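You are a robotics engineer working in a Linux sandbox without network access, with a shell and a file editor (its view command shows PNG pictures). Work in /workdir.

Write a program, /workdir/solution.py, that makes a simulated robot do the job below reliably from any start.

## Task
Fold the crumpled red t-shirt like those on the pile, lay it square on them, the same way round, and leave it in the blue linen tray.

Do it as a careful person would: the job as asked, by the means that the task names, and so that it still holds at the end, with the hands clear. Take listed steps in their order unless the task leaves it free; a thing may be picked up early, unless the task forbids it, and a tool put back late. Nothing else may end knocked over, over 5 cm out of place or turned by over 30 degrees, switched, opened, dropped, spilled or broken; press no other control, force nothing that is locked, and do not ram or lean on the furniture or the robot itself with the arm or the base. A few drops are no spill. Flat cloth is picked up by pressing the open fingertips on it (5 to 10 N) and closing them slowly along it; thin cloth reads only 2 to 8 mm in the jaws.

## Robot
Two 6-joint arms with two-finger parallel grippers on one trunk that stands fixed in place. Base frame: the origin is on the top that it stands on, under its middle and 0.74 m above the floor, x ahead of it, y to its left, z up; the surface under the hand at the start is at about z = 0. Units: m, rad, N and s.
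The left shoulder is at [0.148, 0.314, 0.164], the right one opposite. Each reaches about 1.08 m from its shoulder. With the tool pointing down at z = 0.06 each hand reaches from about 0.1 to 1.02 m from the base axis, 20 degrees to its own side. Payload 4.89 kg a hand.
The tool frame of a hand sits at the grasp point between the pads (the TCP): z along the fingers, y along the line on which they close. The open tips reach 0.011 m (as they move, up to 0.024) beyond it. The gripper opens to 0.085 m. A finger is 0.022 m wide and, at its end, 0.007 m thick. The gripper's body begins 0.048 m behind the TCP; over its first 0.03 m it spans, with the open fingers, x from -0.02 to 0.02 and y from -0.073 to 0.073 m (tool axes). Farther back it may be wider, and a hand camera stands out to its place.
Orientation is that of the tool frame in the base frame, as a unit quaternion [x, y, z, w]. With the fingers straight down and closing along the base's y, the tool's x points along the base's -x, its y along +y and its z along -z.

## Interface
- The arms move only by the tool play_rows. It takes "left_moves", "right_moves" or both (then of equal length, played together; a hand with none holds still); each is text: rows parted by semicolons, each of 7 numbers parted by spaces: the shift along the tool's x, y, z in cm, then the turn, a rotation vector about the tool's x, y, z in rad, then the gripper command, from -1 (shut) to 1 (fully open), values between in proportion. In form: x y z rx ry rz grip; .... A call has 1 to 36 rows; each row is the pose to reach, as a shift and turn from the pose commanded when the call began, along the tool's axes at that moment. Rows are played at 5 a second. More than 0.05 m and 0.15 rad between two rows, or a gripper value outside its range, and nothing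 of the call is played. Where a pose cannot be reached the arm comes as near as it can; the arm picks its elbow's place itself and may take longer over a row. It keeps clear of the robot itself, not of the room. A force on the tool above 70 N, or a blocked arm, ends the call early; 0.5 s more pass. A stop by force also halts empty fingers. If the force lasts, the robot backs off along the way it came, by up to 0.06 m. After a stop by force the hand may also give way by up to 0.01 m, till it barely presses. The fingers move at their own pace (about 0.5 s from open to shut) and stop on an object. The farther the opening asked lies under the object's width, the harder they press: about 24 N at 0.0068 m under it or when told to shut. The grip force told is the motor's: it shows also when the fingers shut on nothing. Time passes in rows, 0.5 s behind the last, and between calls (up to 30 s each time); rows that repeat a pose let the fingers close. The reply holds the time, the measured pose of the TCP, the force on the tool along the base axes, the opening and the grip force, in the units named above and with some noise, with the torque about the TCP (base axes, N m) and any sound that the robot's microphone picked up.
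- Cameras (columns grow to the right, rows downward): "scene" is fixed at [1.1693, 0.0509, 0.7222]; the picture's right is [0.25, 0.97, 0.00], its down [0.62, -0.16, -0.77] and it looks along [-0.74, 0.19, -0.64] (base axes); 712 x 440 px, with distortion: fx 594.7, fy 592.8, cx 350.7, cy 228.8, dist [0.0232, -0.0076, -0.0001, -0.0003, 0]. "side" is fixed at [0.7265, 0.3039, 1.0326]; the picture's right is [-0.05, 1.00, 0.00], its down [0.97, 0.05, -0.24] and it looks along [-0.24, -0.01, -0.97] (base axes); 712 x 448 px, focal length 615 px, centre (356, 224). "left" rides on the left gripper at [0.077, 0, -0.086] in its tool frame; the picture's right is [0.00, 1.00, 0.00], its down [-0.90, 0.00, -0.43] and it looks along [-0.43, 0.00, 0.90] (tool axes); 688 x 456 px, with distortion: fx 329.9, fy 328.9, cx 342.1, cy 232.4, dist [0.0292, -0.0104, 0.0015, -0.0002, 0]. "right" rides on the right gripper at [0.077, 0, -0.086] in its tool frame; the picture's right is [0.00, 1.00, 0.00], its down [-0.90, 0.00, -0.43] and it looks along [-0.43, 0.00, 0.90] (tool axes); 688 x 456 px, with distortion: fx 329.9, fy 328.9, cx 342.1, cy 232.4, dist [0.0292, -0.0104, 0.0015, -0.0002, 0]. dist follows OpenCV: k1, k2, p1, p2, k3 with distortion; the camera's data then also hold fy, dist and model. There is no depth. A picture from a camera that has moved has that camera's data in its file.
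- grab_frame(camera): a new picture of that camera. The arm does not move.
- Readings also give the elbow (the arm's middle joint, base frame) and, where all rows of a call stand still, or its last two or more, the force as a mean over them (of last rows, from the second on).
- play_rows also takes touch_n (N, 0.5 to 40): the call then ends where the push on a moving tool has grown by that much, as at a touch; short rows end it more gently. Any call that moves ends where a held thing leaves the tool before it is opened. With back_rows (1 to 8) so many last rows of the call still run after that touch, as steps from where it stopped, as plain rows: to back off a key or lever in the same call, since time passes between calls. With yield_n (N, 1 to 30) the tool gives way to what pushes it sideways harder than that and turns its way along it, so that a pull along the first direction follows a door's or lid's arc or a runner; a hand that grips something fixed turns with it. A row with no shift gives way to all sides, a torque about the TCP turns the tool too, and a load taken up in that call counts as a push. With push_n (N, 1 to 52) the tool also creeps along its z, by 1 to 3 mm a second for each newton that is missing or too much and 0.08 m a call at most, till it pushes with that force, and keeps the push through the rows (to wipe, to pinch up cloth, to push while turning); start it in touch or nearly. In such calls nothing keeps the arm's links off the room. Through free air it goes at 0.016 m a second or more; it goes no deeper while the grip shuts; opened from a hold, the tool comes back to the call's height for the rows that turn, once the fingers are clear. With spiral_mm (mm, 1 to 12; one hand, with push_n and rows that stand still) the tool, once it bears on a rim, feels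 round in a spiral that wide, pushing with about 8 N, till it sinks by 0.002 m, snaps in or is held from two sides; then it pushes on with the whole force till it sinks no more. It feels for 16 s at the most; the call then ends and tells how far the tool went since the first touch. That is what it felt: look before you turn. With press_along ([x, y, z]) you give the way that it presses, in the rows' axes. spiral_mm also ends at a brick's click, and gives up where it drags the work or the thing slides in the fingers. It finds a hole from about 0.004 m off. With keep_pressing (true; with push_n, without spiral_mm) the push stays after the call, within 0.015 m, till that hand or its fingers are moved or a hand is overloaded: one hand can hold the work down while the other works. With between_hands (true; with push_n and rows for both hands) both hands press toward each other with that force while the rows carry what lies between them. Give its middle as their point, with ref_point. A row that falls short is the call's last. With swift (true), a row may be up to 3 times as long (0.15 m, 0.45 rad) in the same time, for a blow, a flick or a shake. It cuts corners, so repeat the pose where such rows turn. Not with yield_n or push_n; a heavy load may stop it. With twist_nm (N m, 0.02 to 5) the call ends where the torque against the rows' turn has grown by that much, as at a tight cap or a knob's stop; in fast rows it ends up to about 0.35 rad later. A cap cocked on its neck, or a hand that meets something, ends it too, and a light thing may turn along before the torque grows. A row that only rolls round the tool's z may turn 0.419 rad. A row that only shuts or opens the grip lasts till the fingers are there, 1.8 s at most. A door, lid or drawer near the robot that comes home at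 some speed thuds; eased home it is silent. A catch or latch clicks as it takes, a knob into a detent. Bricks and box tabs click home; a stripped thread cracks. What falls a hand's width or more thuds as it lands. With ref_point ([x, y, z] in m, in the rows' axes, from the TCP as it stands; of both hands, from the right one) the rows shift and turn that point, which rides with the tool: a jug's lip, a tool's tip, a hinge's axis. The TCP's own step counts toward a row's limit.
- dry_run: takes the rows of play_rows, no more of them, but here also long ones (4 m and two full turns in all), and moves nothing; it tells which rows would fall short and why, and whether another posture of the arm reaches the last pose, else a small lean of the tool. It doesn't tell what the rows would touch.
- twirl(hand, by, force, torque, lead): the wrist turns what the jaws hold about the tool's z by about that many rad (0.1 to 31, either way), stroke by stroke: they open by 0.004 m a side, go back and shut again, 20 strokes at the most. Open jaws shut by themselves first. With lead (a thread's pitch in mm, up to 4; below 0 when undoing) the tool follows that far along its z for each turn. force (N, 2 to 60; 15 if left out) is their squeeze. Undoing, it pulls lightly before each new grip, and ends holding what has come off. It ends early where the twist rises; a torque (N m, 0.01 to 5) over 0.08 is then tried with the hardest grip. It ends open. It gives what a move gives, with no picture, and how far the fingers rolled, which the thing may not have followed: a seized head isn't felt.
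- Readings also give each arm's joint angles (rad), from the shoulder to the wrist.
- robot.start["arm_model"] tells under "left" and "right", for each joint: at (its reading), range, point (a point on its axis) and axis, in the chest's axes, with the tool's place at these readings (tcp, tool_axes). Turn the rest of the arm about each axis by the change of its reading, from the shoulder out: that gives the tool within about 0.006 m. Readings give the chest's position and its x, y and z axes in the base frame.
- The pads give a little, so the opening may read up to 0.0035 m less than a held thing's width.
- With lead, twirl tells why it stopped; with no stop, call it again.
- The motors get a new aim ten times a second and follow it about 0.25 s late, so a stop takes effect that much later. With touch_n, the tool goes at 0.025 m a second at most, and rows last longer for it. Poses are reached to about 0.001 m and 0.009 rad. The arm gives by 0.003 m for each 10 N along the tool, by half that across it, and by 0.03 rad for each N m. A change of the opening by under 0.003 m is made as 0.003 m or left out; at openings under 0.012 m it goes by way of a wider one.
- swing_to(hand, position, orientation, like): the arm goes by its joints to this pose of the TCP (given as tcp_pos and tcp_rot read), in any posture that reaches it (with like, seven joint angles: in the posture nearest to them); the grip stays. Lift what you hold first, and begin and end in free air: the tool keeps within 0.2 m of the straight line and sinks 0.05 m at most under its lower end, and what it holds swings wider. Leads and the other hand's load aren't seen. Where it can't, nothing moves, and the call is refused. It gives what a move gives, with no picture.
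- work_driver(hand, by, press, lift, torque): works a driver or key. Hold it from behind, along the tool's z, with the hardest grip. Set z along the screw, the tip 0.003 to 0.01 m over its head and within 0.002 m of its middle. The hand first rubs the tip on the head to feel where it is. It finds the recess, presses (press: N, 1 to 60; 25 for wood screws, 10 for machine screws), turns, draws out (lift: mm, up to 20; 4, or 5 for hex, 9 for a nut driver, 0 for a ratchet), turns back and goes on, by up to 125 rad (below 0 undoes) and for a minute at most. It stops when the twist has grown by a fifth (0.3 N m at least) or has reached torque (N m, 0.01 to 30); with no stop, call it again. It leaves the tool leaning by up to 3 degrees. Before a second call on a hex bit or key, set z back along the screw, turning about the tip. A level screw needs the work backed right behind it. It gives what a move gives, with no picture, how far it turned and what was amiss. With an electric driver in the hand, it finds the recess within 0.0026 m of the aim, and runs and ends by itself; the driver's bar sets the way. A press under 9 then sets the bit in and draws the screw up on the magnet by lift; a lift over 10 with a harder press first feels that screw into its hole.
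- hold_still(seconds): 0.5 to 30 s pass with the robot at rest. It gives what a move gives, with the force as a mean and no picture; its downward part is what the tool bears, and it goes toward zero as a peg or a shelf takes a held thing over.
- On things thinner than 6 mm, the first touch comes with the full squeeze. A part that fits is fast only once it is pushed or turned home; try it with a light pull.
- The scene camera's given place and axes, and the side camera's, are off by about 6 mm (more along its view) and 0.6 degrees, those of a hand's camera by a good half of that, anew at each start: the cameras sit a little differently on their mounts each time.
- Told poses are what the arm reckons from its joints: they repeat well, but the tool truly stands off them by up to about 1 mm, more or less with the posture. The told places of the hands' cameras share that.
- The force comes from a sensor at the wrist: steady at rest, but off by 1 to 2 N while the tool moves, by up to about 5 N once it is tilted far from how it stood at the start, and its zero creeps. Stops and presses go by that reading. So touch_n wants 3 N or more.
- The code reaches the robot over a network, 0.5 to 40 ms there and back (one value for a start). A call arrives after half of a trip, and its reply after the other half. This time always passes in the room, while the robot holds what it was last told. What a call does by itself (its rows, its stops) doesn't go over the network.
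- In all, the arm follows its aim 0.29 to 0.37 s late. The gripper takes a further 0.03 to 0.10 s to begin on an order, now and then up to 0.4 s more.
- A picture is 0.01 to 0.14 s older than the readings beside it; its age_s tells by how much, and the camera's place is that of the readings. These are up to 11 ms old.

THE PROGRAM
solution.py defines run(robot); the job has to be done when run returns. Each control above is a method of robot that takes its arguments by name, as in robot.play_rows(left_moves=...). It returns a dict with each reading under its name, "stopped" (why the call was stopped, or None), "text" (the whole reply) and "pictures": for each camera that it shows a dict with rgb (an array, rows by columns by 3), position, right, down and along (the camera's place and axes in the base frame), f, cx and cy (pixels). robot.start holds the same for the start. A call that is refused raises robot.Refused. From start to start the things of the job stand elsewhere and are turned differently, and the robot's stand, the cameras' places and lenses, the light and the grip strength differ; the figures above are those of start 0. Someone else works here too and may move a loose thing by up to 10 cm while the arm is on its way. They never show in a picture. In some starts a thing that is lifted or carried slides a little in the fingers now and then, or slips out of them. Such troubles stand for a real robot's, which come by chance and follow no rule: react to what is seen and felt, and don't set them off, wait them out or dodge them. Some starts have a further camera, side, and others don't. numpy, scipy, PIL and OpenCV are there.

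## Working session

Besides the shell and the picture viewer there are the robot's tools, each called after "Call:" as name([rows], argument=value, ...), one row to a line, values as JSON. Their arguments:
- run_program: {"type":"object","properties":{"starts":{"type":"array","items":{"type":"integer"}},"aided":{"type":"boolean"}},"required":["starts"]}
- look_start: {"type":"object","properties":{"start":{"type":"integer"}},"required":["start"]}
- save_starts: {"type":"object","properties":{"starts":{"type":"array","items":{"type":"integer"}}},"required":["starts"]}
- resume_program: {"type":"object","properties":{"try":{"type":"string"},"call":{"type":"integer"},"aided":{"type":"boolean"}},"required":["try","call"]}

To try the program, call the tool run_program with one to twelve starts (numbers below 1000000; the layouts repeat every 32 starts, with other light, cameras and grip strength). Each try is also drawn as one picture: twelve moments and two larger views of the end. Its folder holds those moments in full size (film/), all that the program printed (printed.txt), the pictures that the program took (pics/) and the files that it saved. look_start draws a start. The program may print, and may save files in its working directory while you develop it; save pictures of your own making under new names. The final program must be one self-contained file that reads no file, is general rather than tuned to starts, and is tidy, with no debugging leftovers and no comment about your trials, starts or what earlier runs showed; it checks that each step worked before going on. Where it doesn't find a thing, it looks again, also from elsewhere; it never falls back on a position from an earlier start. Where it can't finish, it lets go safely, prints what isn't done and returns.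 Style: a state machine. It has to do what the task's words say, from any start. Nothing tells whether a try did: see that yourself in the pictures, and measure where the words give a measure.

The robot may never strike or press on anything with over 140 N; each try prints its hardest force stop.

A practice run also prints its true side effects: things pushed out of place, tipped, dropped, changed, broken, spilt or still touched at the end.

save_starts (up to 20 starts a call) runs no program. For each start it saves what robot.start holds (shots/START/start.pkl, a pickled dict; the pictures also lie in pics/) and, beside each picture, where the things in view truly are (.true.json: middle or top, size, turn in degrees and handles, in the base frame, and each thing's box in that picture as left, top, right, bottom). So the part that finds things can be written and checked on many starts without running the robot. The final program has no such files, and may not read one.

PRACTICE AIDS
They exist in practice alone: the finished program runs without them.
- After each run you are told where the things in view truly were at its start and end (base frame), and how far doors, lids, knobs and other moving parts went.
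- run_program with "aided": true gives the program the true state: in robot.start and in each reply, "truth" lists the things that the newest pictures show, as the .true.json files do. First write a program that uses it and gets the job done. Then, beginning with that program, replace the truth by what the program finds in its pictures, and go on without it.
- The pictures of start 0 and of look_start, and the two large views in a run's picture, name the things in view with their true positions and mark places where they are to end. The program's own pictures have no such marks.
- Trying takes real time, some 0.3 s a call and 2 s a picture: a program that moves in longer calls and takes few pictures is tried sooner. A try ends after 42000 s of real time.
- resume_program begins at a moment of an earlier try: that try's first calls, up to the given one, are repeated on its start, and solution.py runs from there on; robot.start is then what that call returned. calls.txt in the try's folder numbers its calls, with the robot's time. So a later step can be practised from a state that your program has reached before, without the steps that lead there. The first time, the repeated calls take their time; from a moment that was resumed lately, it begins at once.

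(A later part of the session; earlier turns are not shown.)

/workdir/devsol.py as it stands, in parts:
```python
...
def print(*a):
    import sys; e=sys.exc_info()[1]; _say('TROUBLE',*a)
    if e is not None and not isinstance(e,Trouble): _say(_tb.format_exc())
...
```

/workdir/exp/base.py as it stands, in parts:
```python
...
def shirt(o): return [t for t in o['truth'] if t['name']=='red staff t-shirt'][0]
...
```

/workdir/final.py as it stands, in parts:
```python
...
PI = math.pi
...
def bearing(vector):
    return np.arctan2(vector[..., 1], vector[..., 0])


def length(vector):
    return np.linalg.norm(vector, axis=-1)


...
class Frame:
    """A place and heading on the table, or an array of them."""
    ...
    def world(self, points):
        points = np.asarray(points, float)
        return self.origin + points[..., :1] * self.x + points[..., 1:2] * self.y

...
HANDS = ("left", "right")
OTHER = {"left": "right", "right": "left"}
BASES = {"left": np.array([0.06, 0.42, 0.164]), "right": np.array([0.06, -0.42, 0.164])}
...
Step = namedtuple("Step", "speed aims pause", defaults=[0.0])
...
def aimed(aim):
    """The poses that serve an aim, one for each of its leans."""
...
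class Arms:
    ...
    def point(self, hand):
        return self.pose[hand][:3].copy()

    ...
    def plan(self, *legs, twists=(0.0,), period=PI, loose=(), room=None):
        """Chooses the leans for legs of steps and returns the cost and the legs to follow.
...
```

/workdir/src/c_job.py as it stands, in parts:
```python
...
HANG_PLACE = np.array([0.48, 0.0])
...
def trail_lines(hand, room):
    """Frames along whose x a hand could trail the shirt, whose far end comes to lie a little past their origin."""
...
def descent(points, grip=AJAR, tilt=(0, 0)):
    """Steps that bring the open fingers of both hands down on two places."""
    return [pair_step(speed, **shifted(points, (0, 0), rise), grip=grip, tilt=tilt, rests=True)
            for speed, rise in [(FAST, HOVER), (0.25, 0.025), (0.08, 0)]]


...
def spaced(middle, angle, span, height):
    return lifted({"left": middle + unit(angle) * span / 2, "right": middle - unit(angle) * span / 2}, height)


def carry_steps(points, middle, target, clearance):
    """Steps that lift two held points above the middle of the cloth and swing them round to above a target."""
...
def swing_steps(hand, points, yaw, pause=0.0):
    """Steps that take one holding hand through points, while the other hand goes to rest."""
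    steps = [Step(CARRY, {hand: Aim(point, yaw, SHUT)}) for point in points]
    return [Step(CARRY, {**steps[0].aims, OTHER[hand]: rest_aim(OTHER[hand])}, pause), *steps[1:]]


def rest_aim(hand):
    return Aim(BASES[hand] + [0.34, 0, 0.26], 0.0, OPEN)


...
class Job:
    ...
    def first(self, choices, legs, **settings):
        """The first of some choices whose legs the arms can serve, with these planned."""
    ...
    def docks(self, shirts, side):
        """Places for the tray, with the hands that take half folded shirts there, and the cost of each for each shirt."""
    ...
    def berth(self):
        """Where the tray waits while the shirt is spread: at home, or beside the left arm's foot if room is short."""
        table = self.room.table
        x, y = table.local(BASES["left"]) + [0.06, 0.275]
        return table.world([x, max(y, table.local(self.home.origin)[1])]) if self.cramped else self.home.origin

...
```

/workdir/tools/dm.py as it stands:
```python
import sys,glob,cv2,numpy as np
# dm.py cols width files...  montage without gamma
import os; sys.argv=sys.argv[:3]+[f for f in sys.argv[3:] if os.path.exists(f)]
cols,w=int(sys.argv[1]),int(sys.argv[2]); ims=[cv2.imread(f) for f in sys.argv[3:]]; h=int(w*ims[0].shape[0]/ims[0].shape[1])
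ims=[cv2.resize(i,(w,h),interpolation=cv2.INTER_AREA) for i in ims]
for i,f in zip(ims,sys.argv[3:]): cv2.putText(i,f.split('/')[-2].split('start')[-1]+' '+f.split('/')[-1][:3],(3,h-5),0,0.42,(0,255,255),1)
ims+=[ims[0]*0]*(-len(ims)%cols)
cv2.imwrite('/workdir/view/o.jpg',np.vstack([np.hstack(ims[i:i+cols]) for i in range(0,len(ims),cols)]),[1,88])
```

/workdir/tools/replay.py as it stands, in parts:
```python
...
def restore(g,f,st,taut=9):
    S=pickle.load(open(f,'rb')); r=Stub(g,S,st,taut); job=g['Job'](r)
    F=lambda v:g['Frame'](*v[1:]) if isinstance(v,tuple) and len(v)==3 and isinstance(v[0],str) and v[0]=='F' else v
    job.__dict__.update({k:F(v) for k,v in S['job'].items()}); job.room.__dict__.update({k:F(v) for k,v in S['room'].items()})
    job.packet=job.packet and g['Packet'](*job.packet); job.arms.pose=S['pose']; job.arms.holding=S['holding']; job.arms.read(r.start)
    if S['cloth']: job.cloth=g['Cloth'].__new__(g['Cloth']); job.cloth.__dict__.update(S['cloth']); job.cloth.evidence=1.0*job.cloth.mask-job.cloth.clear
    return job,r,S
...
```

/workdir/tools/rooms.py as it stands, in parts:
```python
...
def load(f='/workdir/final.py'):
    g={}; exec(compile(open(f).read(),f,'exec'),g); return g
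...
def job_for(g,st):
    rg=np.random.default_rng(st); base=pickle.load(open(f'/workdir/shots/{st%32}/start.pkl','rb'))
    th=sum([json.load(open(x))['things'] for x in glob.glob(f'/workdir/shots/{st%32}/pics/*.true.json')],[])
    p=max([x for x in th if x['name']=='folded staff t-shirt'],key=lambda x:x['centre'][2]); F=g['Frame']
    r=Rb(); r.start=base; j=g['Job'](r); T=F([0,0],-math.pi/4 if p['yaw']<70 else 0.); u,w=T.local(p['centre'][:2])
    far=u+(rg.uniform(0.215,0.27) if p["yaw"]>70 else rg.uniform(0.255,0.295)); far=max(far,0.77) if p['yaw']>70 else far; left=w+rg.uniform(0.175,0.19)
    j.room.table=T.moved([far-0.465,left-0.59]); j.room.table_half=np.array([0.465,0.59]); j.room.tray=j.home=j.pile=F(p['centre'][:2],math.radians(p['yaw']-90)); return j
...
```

View /workdir/view/o.jpg

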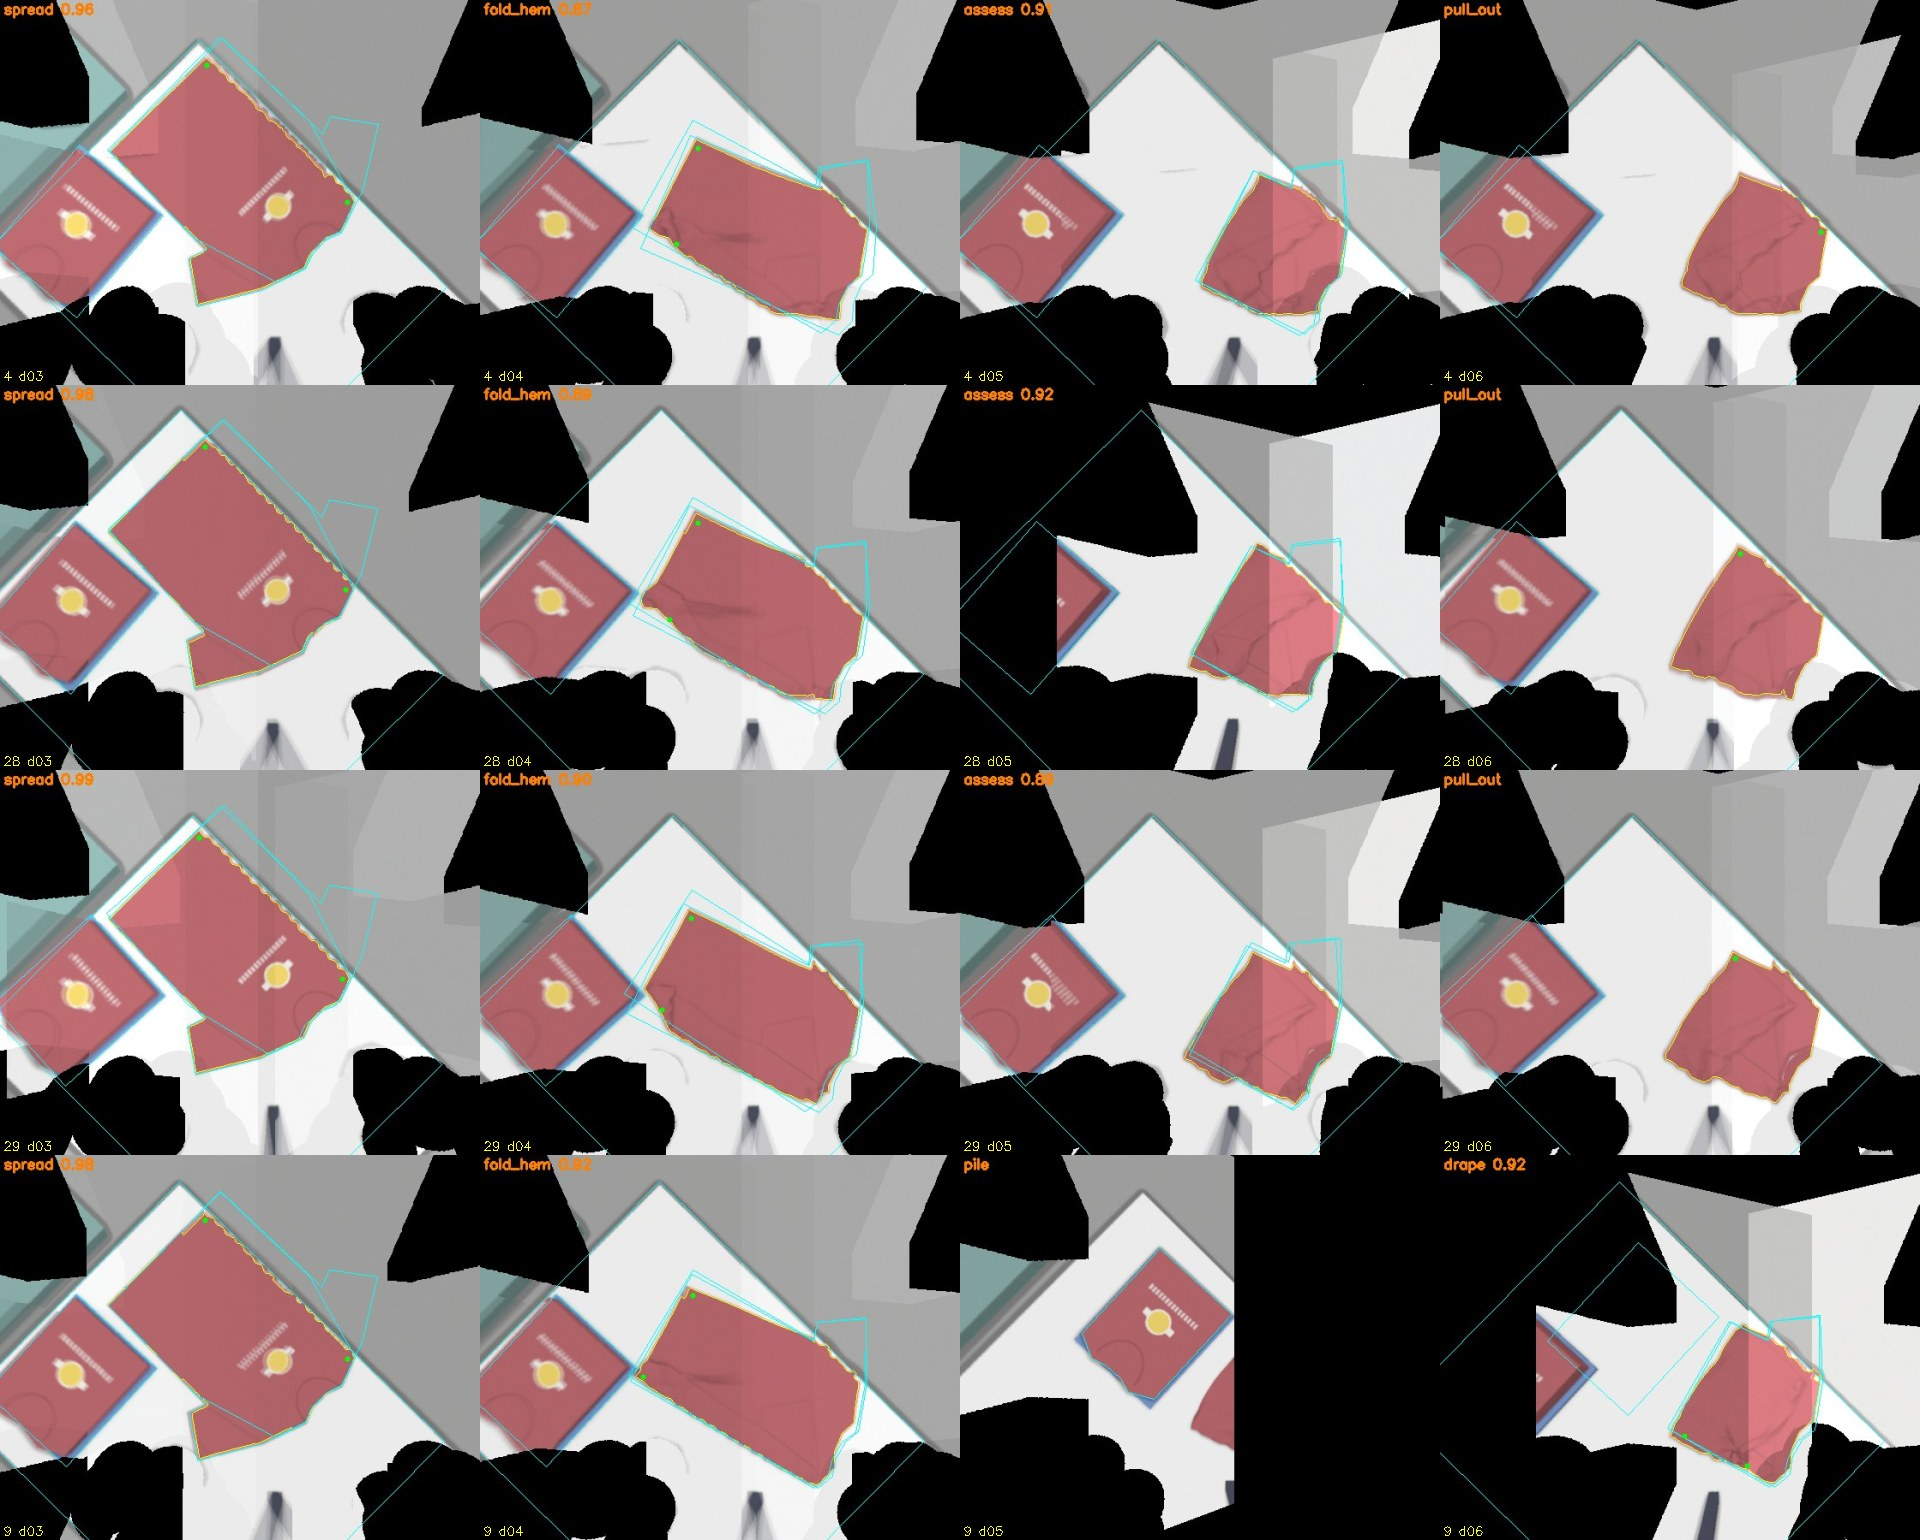

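```bash
cd /workdir; cat > /tmp/w.py <<'E'
import sys,glob; sys.path.insert(0,'/workdir/tools'); from why import *
import copy
g=load(); np.set_printoptions(precision=2,suppress=True,linewidth=200)
for st in map(int,sys.argv[1:]):
    f=sorted(glob.glob(f'/workdir/sim/out/{st}/s*_fetch_tray.pkl'))[0]; job=restore(g,f,st); job.packet=g['Packet'](*job.packet)
    ways,costs=job.docks(job.shirt,job.side); print(st,'grasps',job.shirt.world(job.packet.grasps).tolist(),costs[:,0])
    for k in np.argsort(costs[:,0])[:2]:
        room=copy.copy(job.room); room.tray,hands=ways[k]
        pts=g['lifted'](dict(zip(hands,job.shirt.world(job.packet.grasps))),0.0); print(hands,room.tray.origin,costs[k])
        legs=g['drape_legs'](pts,-job.side*job.shirt.y,g['pile_layout'](hands,job.side,job.packet),room.tray,0.2); why(g,legs,room)
        for n in range(1,6):
            try: print(n,round(job.arms.plan(*legs[:n],twists=(0,-.25,.25,-.45,.45),room=room)[0],1),end='; ')
            except Exception as e: print(n,'no',end='; ')
        print()
E
python3 /tmp/w.py 4 28 29 9; python3 tools/pl.py 4 9 23 28 29
```

```text
4 2.4; 9 2.5; 23 2.4; 28 2.6; 29 2.4; Traceback (most recent call last):
  File "/tmp/w.py", line 5, in <module>
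    f=sorted(glob.glob(f'/workdir/sim/out/{st}/s*_fetch_tray.pkl'))[0]; job=restore(g,f,st); job.packet=g['Packet'](*job.packet)
                                                                            ~~~~~~~^^^^^^^^
  File "/workdir/tools/why.py", line 5, in restore
    job.__dict__.update({k:F(v) for k,v in S['job'].items()}); job.room.__dict__.update({k:F(v) for k,v in S['room'].items()}); job.arms.pose=S['pose']; job.arms.holding=S['holding']
                           ~^^^
  File "/workdir/tools/why.py", line 4, in <lambda>
    F=lambda v:Frame(*v[1:]) if isinstance(v,tuple) and v[:1]==('F',) else v
                                                        ^^^^^^^^^^^^^
ValueError: The truth value of an array with more than one element is ambiguous. Use a.any() or a.all()
```

View /workdir/view/o.jpg

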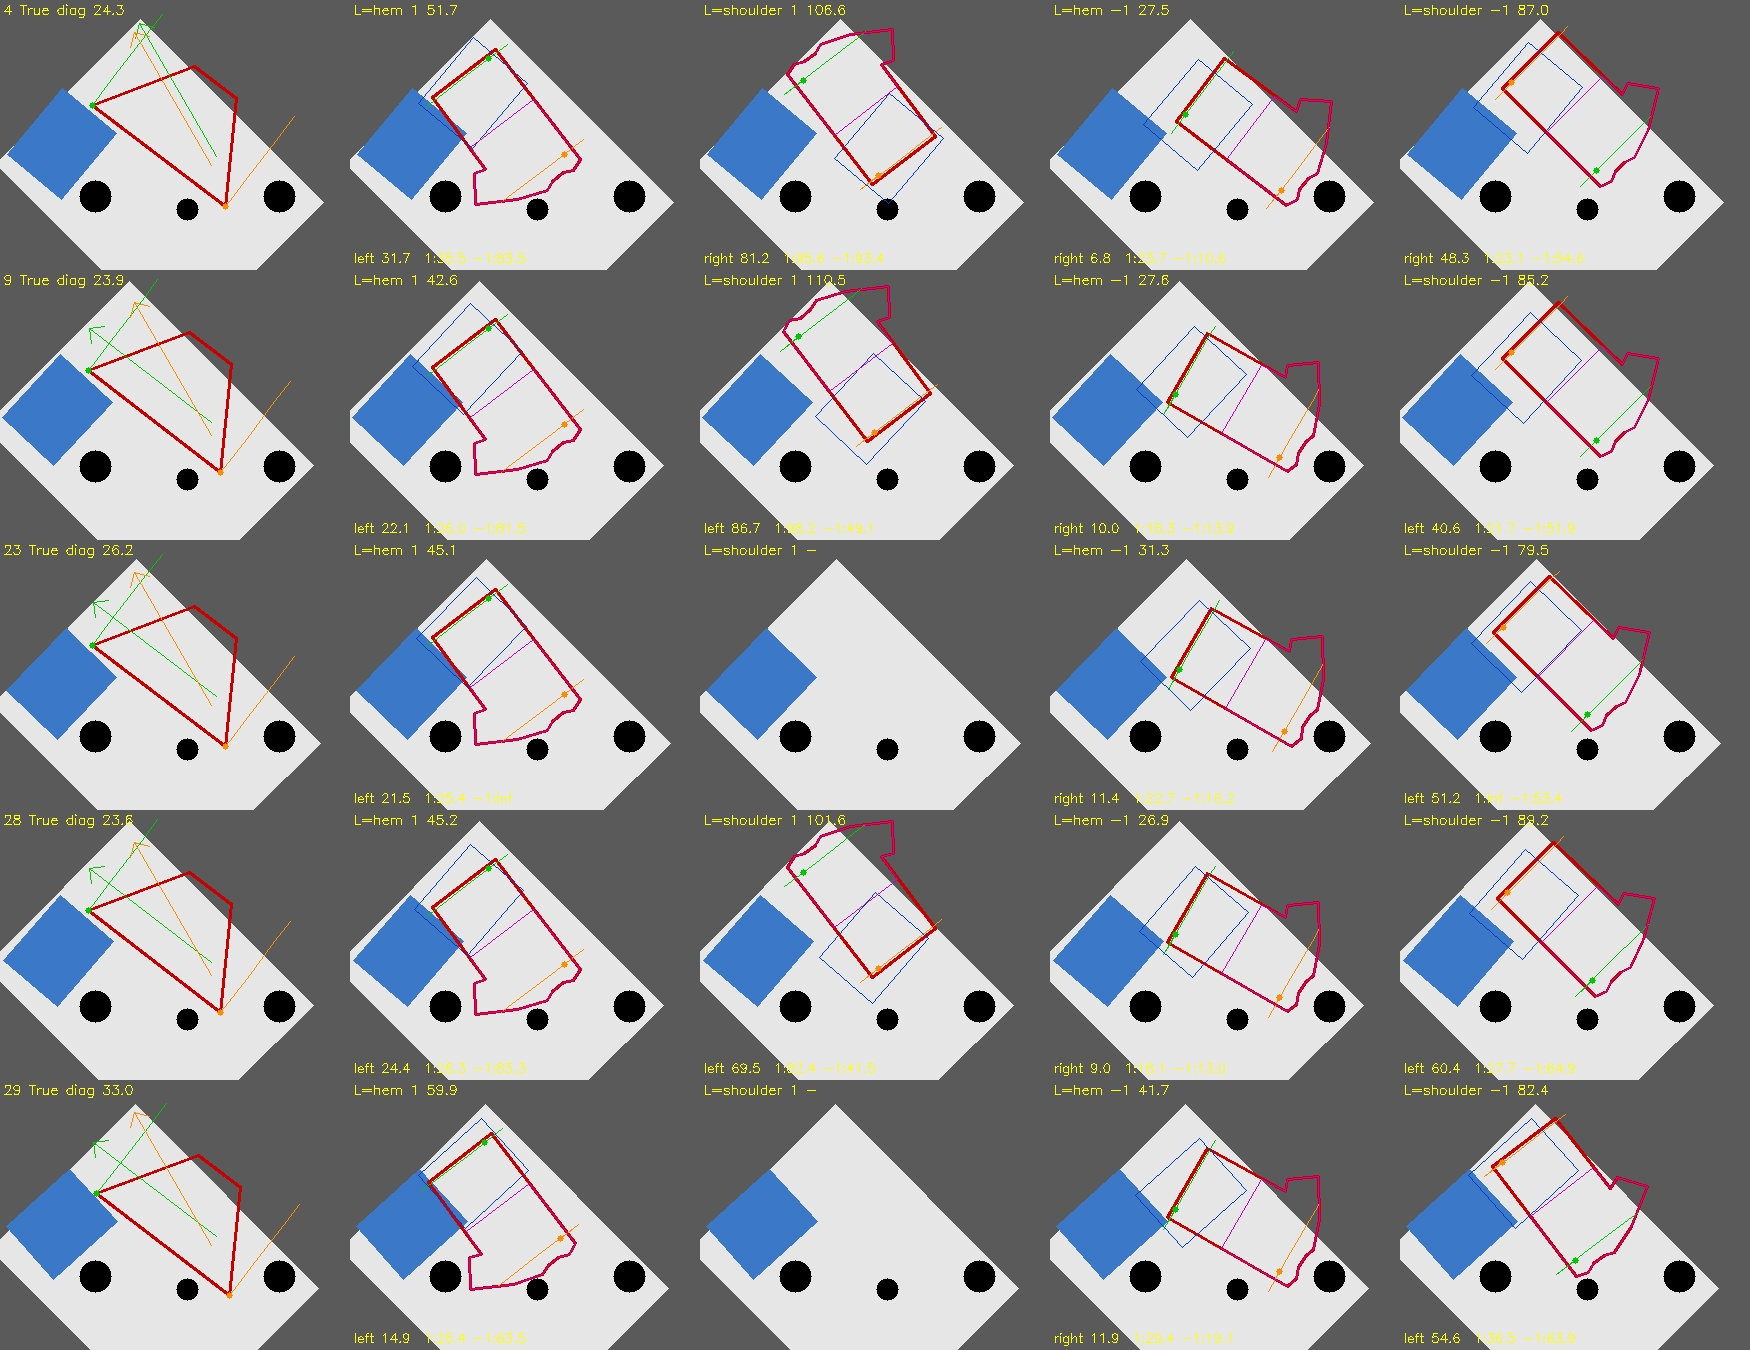

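```bash
cd /workdir; sed -i "s/isinstance(v,tuple) and v\[:1\]==('F',)/isinstance(v,tuple) and len(v)==3 and isinstance(v[0],str) and v[0]=='F'/" tools/why.py; python3 /tmp/w.py 4 28 29 9
```

```text
4 grasps [[0.1141664874595108, -0.03878875258806534], [0.15618907527606501, 0.04708224292728685]] [  inf   inf   inf   inf   inf   inf   inf   inf   inf   inf   inf   inf   inf   inf 65.47 36.59 21.61 14.91 16.78   inf   inf   inf   inf   inf   inf   inf   inf   inf]
('right', 'left') [0.46 0.22] [14.91]
   left 0 .ff|..|......|....|...|
   left 3.1 TTT|TT|TTT...|..TT|TT.|
   left -3.1 ...|..|......|..TT|TT.|
   right 0 ...|..|......|....|...|
   right 3.1 ..C|.T|......|....|...|
   right -3.1 TTT|TT|....TT|TTTT|TTT|
1 no; 2 no; 3 no; 4 no; 5 no; 
('right', 'left') [0.44 0.2 ] [16.78]
   left 0 .ff|..|......|....|...|
   left 3.1 TTT|TT|TTT...|..TT|TT.|
   left -3.1 ...|..|......|..TT|TT.|
   right 0 ...|..|......|....|...|
   right 3.1 ..C|.T|......|....|...|
   right -3.1 TTT|TT|....TT|TTTT|TTT|
1 no; 2 no; 3 no; 4 no; 5 no; 
28 grasps [[0.13535629558118156, -0.036334884688486065], [0.19441620341769933, 0.0712087448365401]] [  inf   inf   inf   inf   inf   inf   inf   inf   inf   inf   inf   inf   inf 70.63 38.67 22.38 16.76 18.8    inf   inf   inf   inf   inf   inf   inf]
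('right', 'left') [0.47 0.22] [16.76]
   left 0 ...|..|......|....|...|
   left 3.1 RRR|TT|TTT...|..TT|TT.|
   left -3.1 ...|..|......|..TT|TT.|
   right 0 ...|..|......|....|...|
   right 3.1 ...|.T|......|....|...|
   right -3.1 CTT|TT|...TTT|TTTT|TTT|
1 no; 2 no; 3 no; 4 no; 5 no; 
('right', 'left') [0.45 0.2 ] [18.8]
   left 0 ...|..|......|....|...|
   left 3.1 RRR|TT|TTT...|..TT|TT.|
   left -3.1 ...|..|......|..TT|TT.|
   right 0 ...|..|......|....|...|
   right 3.1 ...|.T|......|....|...|
   right -3.1 CTT|TT|...TTT|TTTT|TTT|
1 no; 2 no; 3 no; 4 no; 5 no; 
29 grasps [[0.10634149466823217, -0.019976773935960333], [0.16567669001900434, 0.08021972397165697]] [  inf   inf   inf   inf   inf   inf   inf   inf   inf   inf   inf   inf   inf 47.81 29.13 21.44 19.74   inf   inf   inf   inf   inf   inf   inf   inf]
('right', 'left') [0.44 0.21] [19.74]
   left 0 ..C|..|......|....|...|
   left 3.1 RRR|TT|TTT...|..TT|TT.|
   left -3.1 ...|..|......|..TT|TT.|
   right 0 ...|..|......|....|...|
   right 3.1 ...|..|......|....|...|
   right -3.1 TTT|TT|...TST|TTTT|TTT|
1 no; 2 no; 3 no; 4 no; 5 no; 
('right', 'left') [0.46 0.23] [21.44]
   left 0 ..C|..|......|....|...|
   left 3.1 RRR|TT|TTT...|...T|TT.|
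   left -3.1 ...|..|......|T.TT|TT.|
   right 0 ...|..|......|....|...|
   right 3.1 ...|..|......|....|...|
   right -3.1 TTT|TT|...TTT|TTTT|TTT|
1 no; 2 no; 3 no; 4 no; 5 no; 
9 grasps [[0.08708131557429091, -0.11174703460692505], [0.17584760793647156, 0.07197485361181762]] [  inf   inf   inf   inf   inf   inf   inf   inf   inf   inf   inf   inf   inf 47.64 28.14 20.23 21.72   inf   inf   inf   inf   inf   inf   inf]
('right', 'left') [0.46 0.23] [20.23]
   left 0 ...|..|......|....|...|
   left 3.1 RRR|TT|TTT...|....|.T.|
   left -3.1 ...|..|......|T.TT|TT.|
   right 0 ...|..|......|....|...|
   right 3.1 .ff|.T|......|....|...|
   right -3.1 TTT|TT|...TTT|TTTT|TTT|
1 4.5; 2 5.9; 3 9.5; 4 13.8; 5 14.6; 
('right', 'left') [0.44 0.21] [21.72]
   left 0 ...|..|......|....|...|
   left 3.1 RRR|TT|TTT...|...T|TT.|
   left -3.1 ...|..|......|T.TT|TT.|
   right 0 ...|..|......|....|...|
   right 3.1 .ff|.T|......|....|...|
   right -3.1 TTT|TT|...TTT|TTTT|TTT|
1 4.5; 2 5.9; 3 9.3; 4 13.4; 5 14.3; 
```

```bash
cd /workdir; grep -v "edge" sim/out/29/log.txt | sed -n '/STATE pull_out/,$p' | cut -c1-170 | head -60; ls sim/out/29; python3 tools/dm.py 4 480 sim/out/29/d0[6-9]*.jpg sim/out/29/d1*.jpg sim/out/28/d0[6-9]*.jpg sim/out/28/d1*.jpg sim/out/4/d0[6-9]*.jpg
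```

```text
   47s t= 58.0 #51 STATE pull_out
   48s t= 60.5 #52   play  | [0.421, -0.062, 0.025] F[0.2, -0.4, 0.6] g0.0425 | [0.4, -0.42, 0.446] F[-1.1, 0.2, 0.4] g0.085
   48s t= 60.5 #52     PIN left [[226, 237], [248, 237], [293, 238], [316, 238], [239, 217], [259, 209], [279, 198], [277, 220], [299, 207]]
   49s t= 62.6 #53   play  | [0.421, -0.062, 0.039] F[-0.5, -0.9, 0.3] g0.003 | [0.4, -0.42, 0.446] F[-0.1, -0.8, 0.4] g0.085
   50s t= 64.1 #54   play  | [0.317, -0.081, 0.322] F[0.2, -0.0, -1.4] g0.003 | [0.4, -0.42, 0.446] F[0.6, -0.3, 0.4] g0.085
   50s t= 64.1 #54 STATE trail
   53s t= 69.8 #55   play  | [0.662, 0.42, 0.291] F[-0.8, 0.0, -0.7] g0.003 | [0.4, -0.42, 0.446] F[-0.2, 0.1, -0.4] g0.085
   53s t= 69.8 #55 STATE take_far_end
   54s t= 71.5 #56   play  | [0.662, 0.42, 0.291] F[-0.4, 0.2, -1.5] g0.003 | [0.362, -0.028, 0.499] F[0.3, 0.6, -0.1] g0.085
   54s t= 71.5 #57   cloth area 0.035 hidden 0.0029 up False letters False at [0.506, 0.199]
   55s t= 74.6 #58   play  | [0.662, 0.42, 0.291] F[0.6, 0.0, -0.8] g0.003 | [0.412, 0.094, 0.025] F[0.3, 0.3, -0.0] g0.0425
   55s t= 74.6 #58     PIN right [[516, -354], [484, -361], [498, -346]]
   56s t= 76.7 #59   play  | [0.662, 0.42, 0.291] F[-0.1, -0.2, -0.3] g0.003 | [0.412, 0.094, 0.039] F[0.6, -0.6, -0.9] g0.003
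   57s t= 80.2 #60   play  | [0.474, 0.144, 0.64] F[0.6, -0.0, 0.4] g0.003 | [0.474, -0.15, 0.641] F[0.1, 0.5, -0.6] g0.003
   58s t= 81.7 #61   play  | [0.474, 0.144, 0.64] F[0.1, 1.0, 0.5] g0.0425 | [0.474, -0.15, 0.641] F[0.6, 0.3, -1.7] g0.003
   58s t= 81.7 #61 STATE trail
   61s t= 87.2 #62   play  | [0.4, 0.42, 0.446] F[0.3, -0.2, 0.1] g0.085 | [0.795, 0.227, 0.284] F[-0.1, 0.3, -1.0] g0.003
   61s t= 87.2 #62 STATE take_far_end
   61s t= 88.9 #63   play  | [0.373, 0.046, 0.499] F[0.0, 0.5, -0.2] g0.085 | [0.795, 0.227, 0.284] F[-0.0, -0.6, -0.8] g0.003
   62s t= 88.9 #64   cloth area 0.098 hidden 0.0030 up False letters False at [0.504, 0.055]
   63s t= 88.9 #64 TROUBLE take_far_end: the arms cannot make the move
   63s t= 88.9 #64 STATE recover
   64s t= 90.4 #65   play  | [0.373, 0.046, 0.499] F[0.3, -0.0, 0.2] g0.0425 | [0.795, 0.227, 0.284] F[-0.4, -0.5, -0.7] g0.003
   64s t= 90.4 #65 STATE trail
   67s t= 97.5 #66   play  | [0.4, 0.42, 0.446] F[-0.3, 0.4, 0.5] g0.085 | [0.795, 0.227, 0.284] F[-0.8, -0.5, -1.1] g0.003
   67s t= 97.5 #66 STATE take_far_end
   67s t= 99.2 #67   play  | [0.373, 0.046, 0.499] F[0.5, 0.0, 0.0] g0.085 | [0.795, 0.227, 0.284] F[-0.1, -0.3, -0.8] g0.003
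   68s t= 99.2 #68   cloth area 0.090 hidden 0.0029 up False letters False at [0.506, 0.055]
   70s t= 99.2 #68 TROUBLE take_far_end: the arms cannot make the move
   70s t= 99.2 #68 STATE recover
   70s t=100.7 #69   play  | [0.373, 0.046, 0.499] F[0.7, -0.0, -0.4] g0.0425 | [0.795, 0.227, 0.284] F[-0.2, -0.1, -0.9] g0.003
   70s t=100.7 #69 STATE trail
   73s t=107.8 #70   play  | [0.4, 0.42, 0.446] F[-0.1, 0.3, -0.5] g0.085 | [0.795, 0.227, 0.284] F[-0.2, -0.1, -0.2] g0.003
   73s t=107.8 #70 STATE take_far_end
   73s t=109.5 #71   play  | [0.373, 0.046, 0.499] F[0.0, 0.2, -0.1] g0.085 | [0.795, 0.227, 0.284] F[0.2, 0.3, -0.5] g0.003
   74s t=109.5 #72   cloth area 0.092 hidden 0.0028 up False letters False at [0.505, 0.043]
   76s t=109.5 #72 TROUBLE take_far_end: the arms cannot make the move
   76s t=109.5 #72 END
d01_pile.jpg
d02_table.jpg
d03_spread.jpg
d04_fold_hem.jpg
d05_assess.jpg
d06_pull_out.jpg
d07_take_far_end.jpg
d08_end.jpg
film.jpg
log.txt
s000_survey.pkl
s005_make_room.pkl
s014_assess.pkl
s020_spread.pkl
s023_draw_flat.pkl
s026_fold_hem.pkl
s036_measure.pkl
s042_fetch_tray.pkl
s044_recover.pkl
s045_assess.pkl
s045_make_room.pkl
s051_pull_out.pkl
s054_trail.pkl
s055_take_far_end.pkl
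s061_trail.pkl
s062_take_far_end.pkl
s064_recover.pkl
s065_trail.pkl
s066_take_far_end.pkl
s068_recover.pkl
s069_trail.pkl
s070_take_far_end.pkl
```

View /workdir/view/o.jpg

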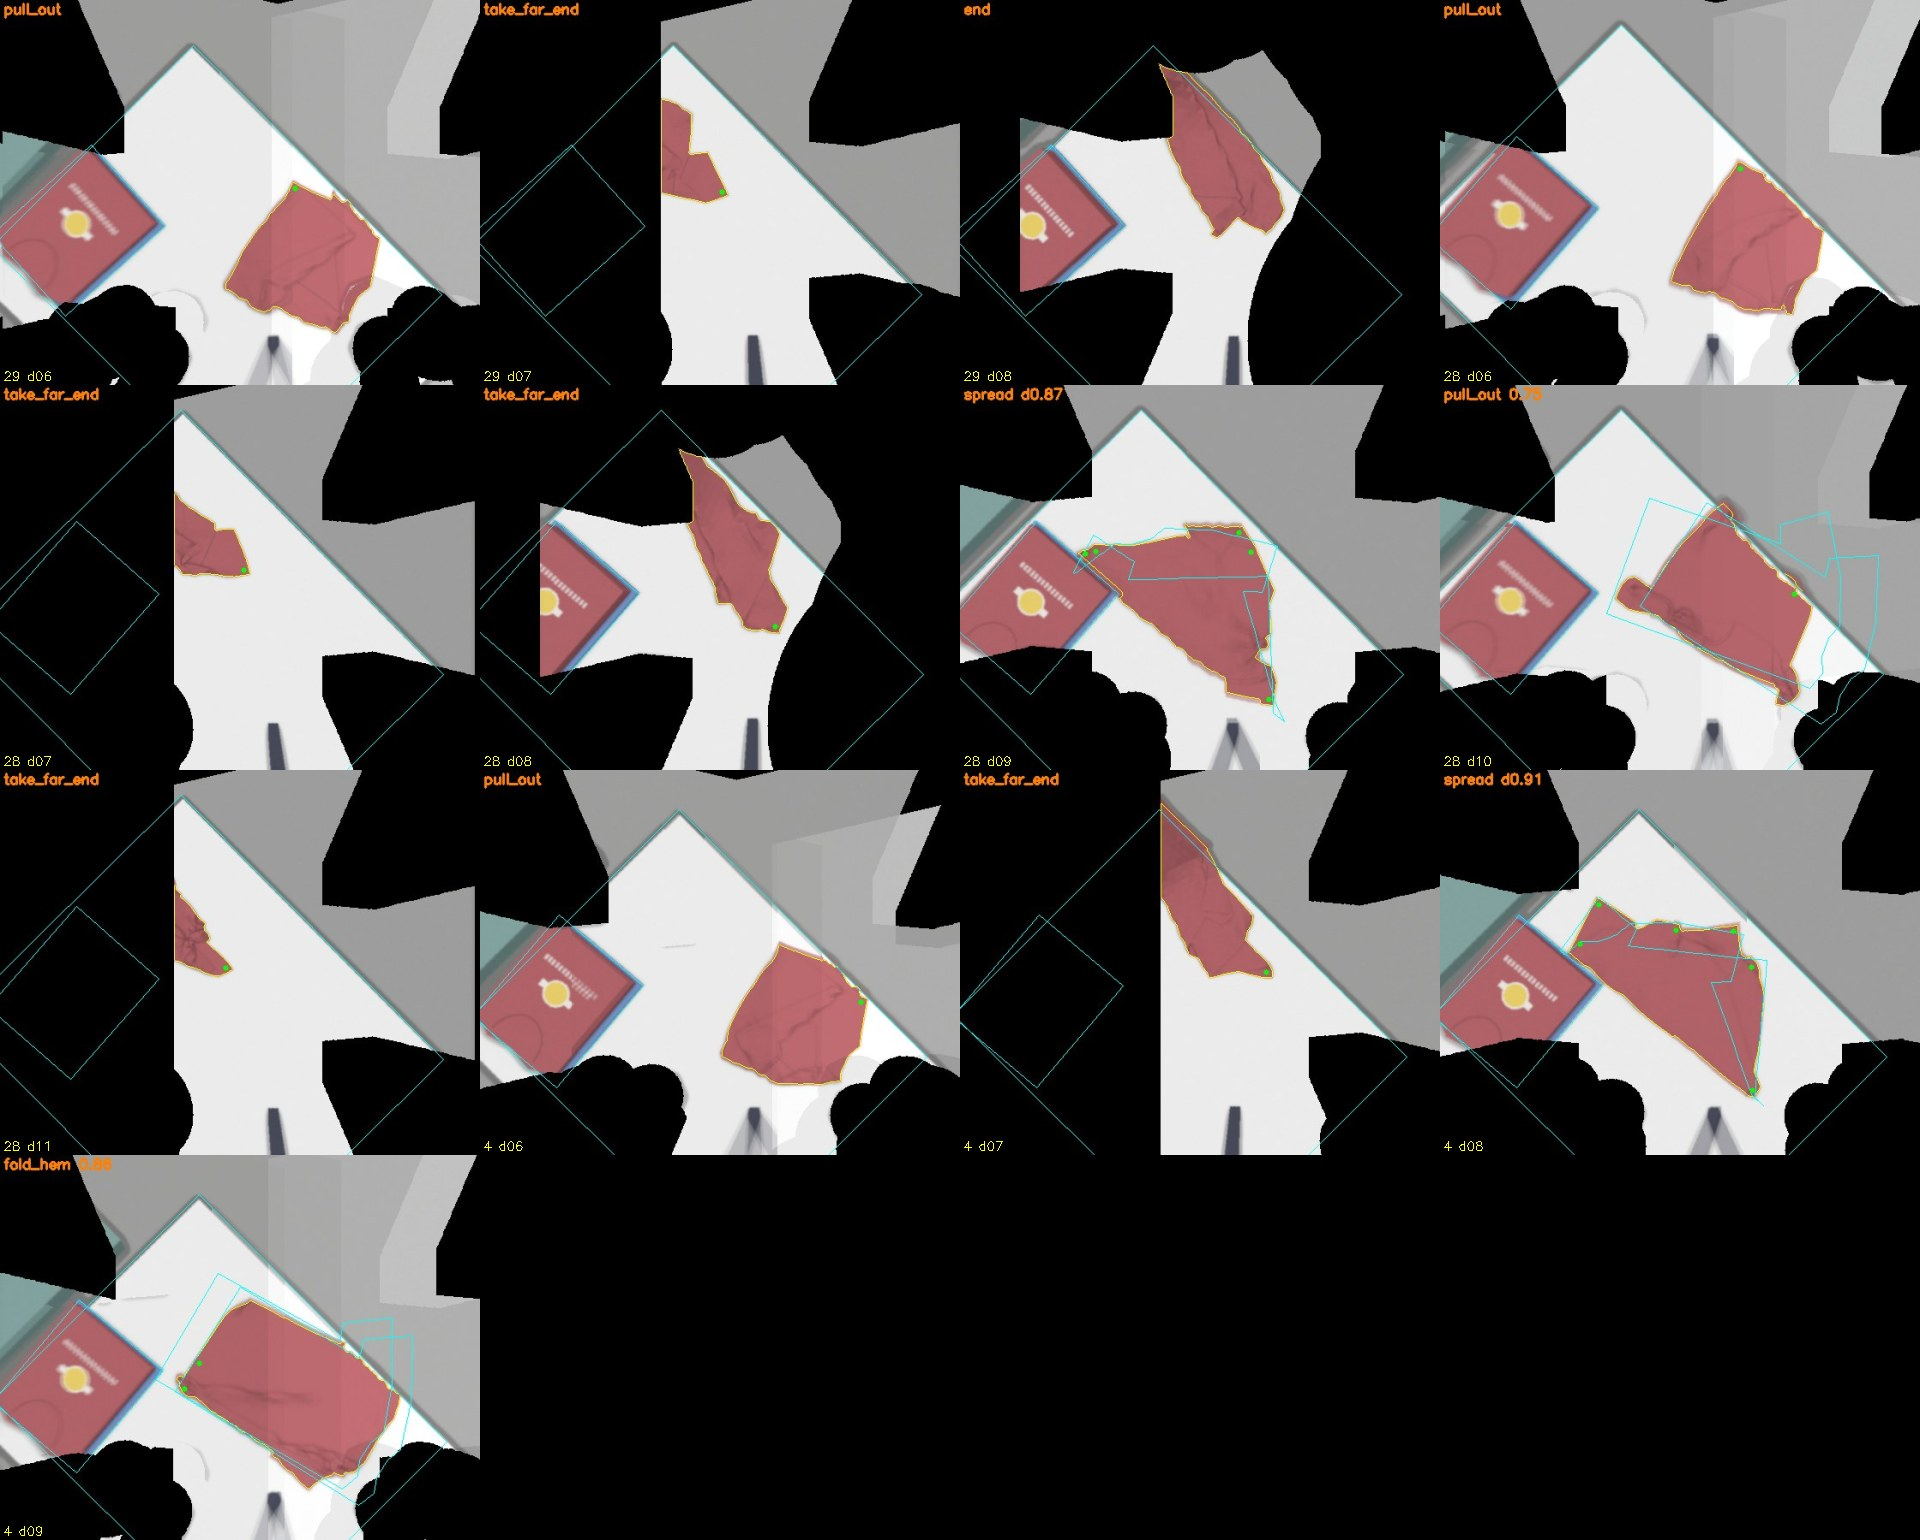

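```bash
cd /workdir; cat tools/rooms.py; sed -n 1,25p tools/pl.py
```

```text
import pickle,json,glob,math,numpy as np,cv2,sys
def load(f='/workdir/final.py'):
    g={}; exec(compile(open(f).read(),f,'exec'),g); return g
class Rb:
    class Refused(Exception): pass
def job_for(g,st):
    rg=np.random.default_rng(st); base=pickle.load(open(f'/workdir/shots/{st%32}/start.pkl','rb'))
    th=sum([json.load(open(x))['things'] for x in glob.glob(f'/workdir/shots/{st%32}/pics/*.true.json')],[])
    p=max([x for x in th if x['name']=='folded staff t-shirt'],key=lambda x:x['centre'][2]); F=g['Frame']
    r=Rb(); r.start=base; j=g['Job'](r); T=F([0,0],-math.pi/4 if p['yaw']<70 else 0.); u,w=T.local(p['centre'][:2])
    far=u+(rg.uniform(0.215,0.27) if p["yaw"]>70 else rg.uniform(0.255,0.295)); far=max(far,0.77) if p['yaw']>70 else far; left=w+rg.uniform(0.175,0.19)
    j.room.table=T.moved([far-0.465,left-0.59]); j.room.table_half=np.array([0.465,0.59]); j.room.tray=j.home=j.pile=F(p['centre'][:2],math.radians(p['yaw']-90)); return j
def px(p): p=np.asarray(p); return np.stack([(0.85-p[...,1])*220,(0.95-p[...,0])*220],-1).round().astype(np.int32)
def draw(g,j,tag=''):
    im=np.full((270,350,3),90,np.uint8); r=j.room
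    cv2.fillPoly(im,[px(r.table.world(g['box'](r.table_half)))],(230,230,230)); cv2.fillPoly(im,[px(r.tray.world(g['box'](g['TRAY_HALF'])))],(200,120,60))
    for c,rad in(((0,0),.05),((.06,.42),.075),((.06,-.42),.075)): cv2.circle(im,tuple(map(int,px(c))),int(rad*220),(0,0,0),-1)
    cv2.putText(im,tag,(3,14),0,0.45,(0,255,255),1); return im
def show(ims,cols=4):
    ims=ims+[ims[0]*0]*(-len(ims)%cols); cv2.imwrite('/workdir/view/o.jpg',np.vstack([np.hstack(ims[i:i+cols]) for i in range(0,len(ims),cols)]))
import sys,time,itertools; sys.path.insert(0,'/workdir/tools'); from rooms import *
g=load(); ims=[]
def put(j,tag,opts,outline,dock=False):
    im=draw(g,j,tag+(f' {opts[0].cost:.1f}' if opts else ' -'))
    if opts:
        o=opts[0]; F=o.frame; cv2.polylines(im,[px(F.world(outline))],True,(0,0,200),2)
        for h,cc in(('left',(0,200,0)),('right',(0,140,255))):
            P=px([F.world(p[h]) for _,p in o.layout.stages]); cv2.polylines(im,[P],False,cc,1); cv2.circle(im,tuple(map(int,P[-1])),3,cc,-1)
        if dock:
            F1=g['Frame']([F.origin],np.array([F.angle])); t=''
            for side in(1,-1): t+=f' {side}:{j.fold_goal(F1,side)[0]:.1f}'
            side=dock[0][1]*(1 if j.cramped else -1); d,c=j.docks(F,side); D,hs=d[c.argmin()]; cv2.polylines(im,[px(D.world(g['box'](g['TRAY_HALF'])))],True,(200,60,0),1); cv2.putText(im,f'{hs[0]} {c.min():.1f} {t}',(3,262),0,0.42,(0,255,255),1)
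            cv2.polylines(im,[px(F.world(g['folded_outline'](side,g['WAIST'])))],True,(200,0,200),1)
    ims.append(im)
for a in sys.argv[1:]:
    st=int(a); j=job_for(g,st); j.span=0.76; t=time.time()
    j.cramped=all(o[0].cost>60 for o in j.last_holds().values() if o); j.room.tray=g['Frame'](j.berth(),j.home.angle)
    put(j,f'{st} {j.cramped} diag',sorted([o for L in g['rough_layouts'](0.76) for o in g['placements'](L,j.room,j.diagonal_goal)],key=lambda o:o.cost),np.array([[0,.38],[0,-.38],[-.42,-.12],[-.42,.12]]))
    for h,cc in(('left',(0,200,0)),('right',(0,140,255))):
        L=g['trail_lines'](h,j.room)
        if L: cv2.arrowedLine(ims[-1],*[tuple(map(int,px(L[0].world([x,0])))) for x in(0,.7)],cc,1)
    j.finals=j.last_holds()
    for c,o in j.finals.items():
        if g['hold_of'](c)==('hem','shoulder'): put(j,f'L={c[0][0]} {c[0][1]}',o,g['folded_outline'](c[0][1],0) if j.cramped else g['OUTLINE'],c)
    print(st,round(time.time()-t,1),end='; ')
```

```bash
cd /workdir; cat > /tmp/tr.py <<'E'
import sys,time,itertools; sys.path.insert(0,'/workdir/tools'); from rooms import *
g=load(); globals().update(g); np.set_printoptions(precision=2,suppress=True,linewidth=200)
for st in map(int,sys.argv[1:]):
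    j=job_for(g,st); j.cramped=st in(4,9,23,28,29); j.room.tray=Frame(j.berth(),j.home.angle); A=j.arms
    for hand in HANDS:
        for h in HANDS: A.pose[h]=aimed(rest_aim(h)._replace(leans=np.zeros((1,2))))[0]
        A.holding={hand}
        def legs(line):
            points = [[*line.world([x, 0]), z] for x, z in [(-0.08, 0.82), (0.3, 0.52), (0.6, 0.3), (0.7, 0.27)]]
            return [swing_steps(hand, points, bearing(line.world([0.3, 0]) - BASES[hand][:2]), 0.6)]
        try: line,(leg,)=j.first(trail_lines(hand,j.room),legs,twists=(0,-0.8,0.8,PI/2),loose=[hand])
        except NoWay: print(st,hand,'no line'); continue
        for k,h in enumerate(HANDS): A.pose[h]=leg.poses[-1][k]
        o=OTHER[hand]; out=''
        for x,y in[(0.03,0),(0.15,-0.08),(0.15,0.08),(0.3,0)]:
            held={hand:A.point(hand),o:np.array([*line.world([x,y]),0.003])}; span=min(length(held['left']-held['right'])+0.05,0.74)
            down=[Step(s.speed,{o:s.aims[o]}) for s in descent(held)]; hang=carry_steps(held,HANG_PLACE,spaced(HANG_PLACE,PI/2,span if span>0.6 else 0.3,0.62),0)
            try: out+=f' {A.plan(down,hang,twists=(0,-0.8,0.8,PI/2),loose=[hand])[0]:.0f}'
            except NoWay: out+=' no'
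        print(st,hand,line.world([[0,0],[0.7,0]]).round(2).tolist(),out,flush=True)
E
export OMP_NUM_THREADS=1 OPENBLAS_NUM_THREADS=1; time (python3 /tmp/tr.py 4 9 23 > /tmp/a & python3 /tmp/tr.py 28 29 6 > /tmp/b; wait); cat /tmp/a /tmp/b
```

```text
4 left [[0.24, -0.13], [0.85, 0.22]]  4 3 4 3
4 right [[0.2, -0.11], [0.81, 0.24]]  27 no 13 9
9 left [[0.26, -0.11], [0.69, 0.45]]  3 2 3 2
9 right [[0.2, -0.11], [0.81, 0.24]]  27 no 13 9
23 left [[0.24, -0.13], [0.67, 0.43]]  4 3 4 3
23 right [[0.2, -0.11], [0.81, 0.24]]  27 no 13 9
28 left [[0.26, -0.11], [0.69, 0.45]]  3 2 3 2
28 right [[0.2, -0.11], [0.81, 0.24]]  27 no 13 9
29 left [[0.24, -0.13], [0.67, 0.43]]  3 2 3 3
29 right [[0.2, -0.11], [0.81, 0.24]]  27 no 13 9
6 left [[0.22, -0.13], [0.83, 0.22]]  4 3 4 3
6 right [[0.32, 0.05], [0.75, -0.51]]  3 3 3 2
real	0m23.105s
user	0m42.461s
sys	0m0.615s
```

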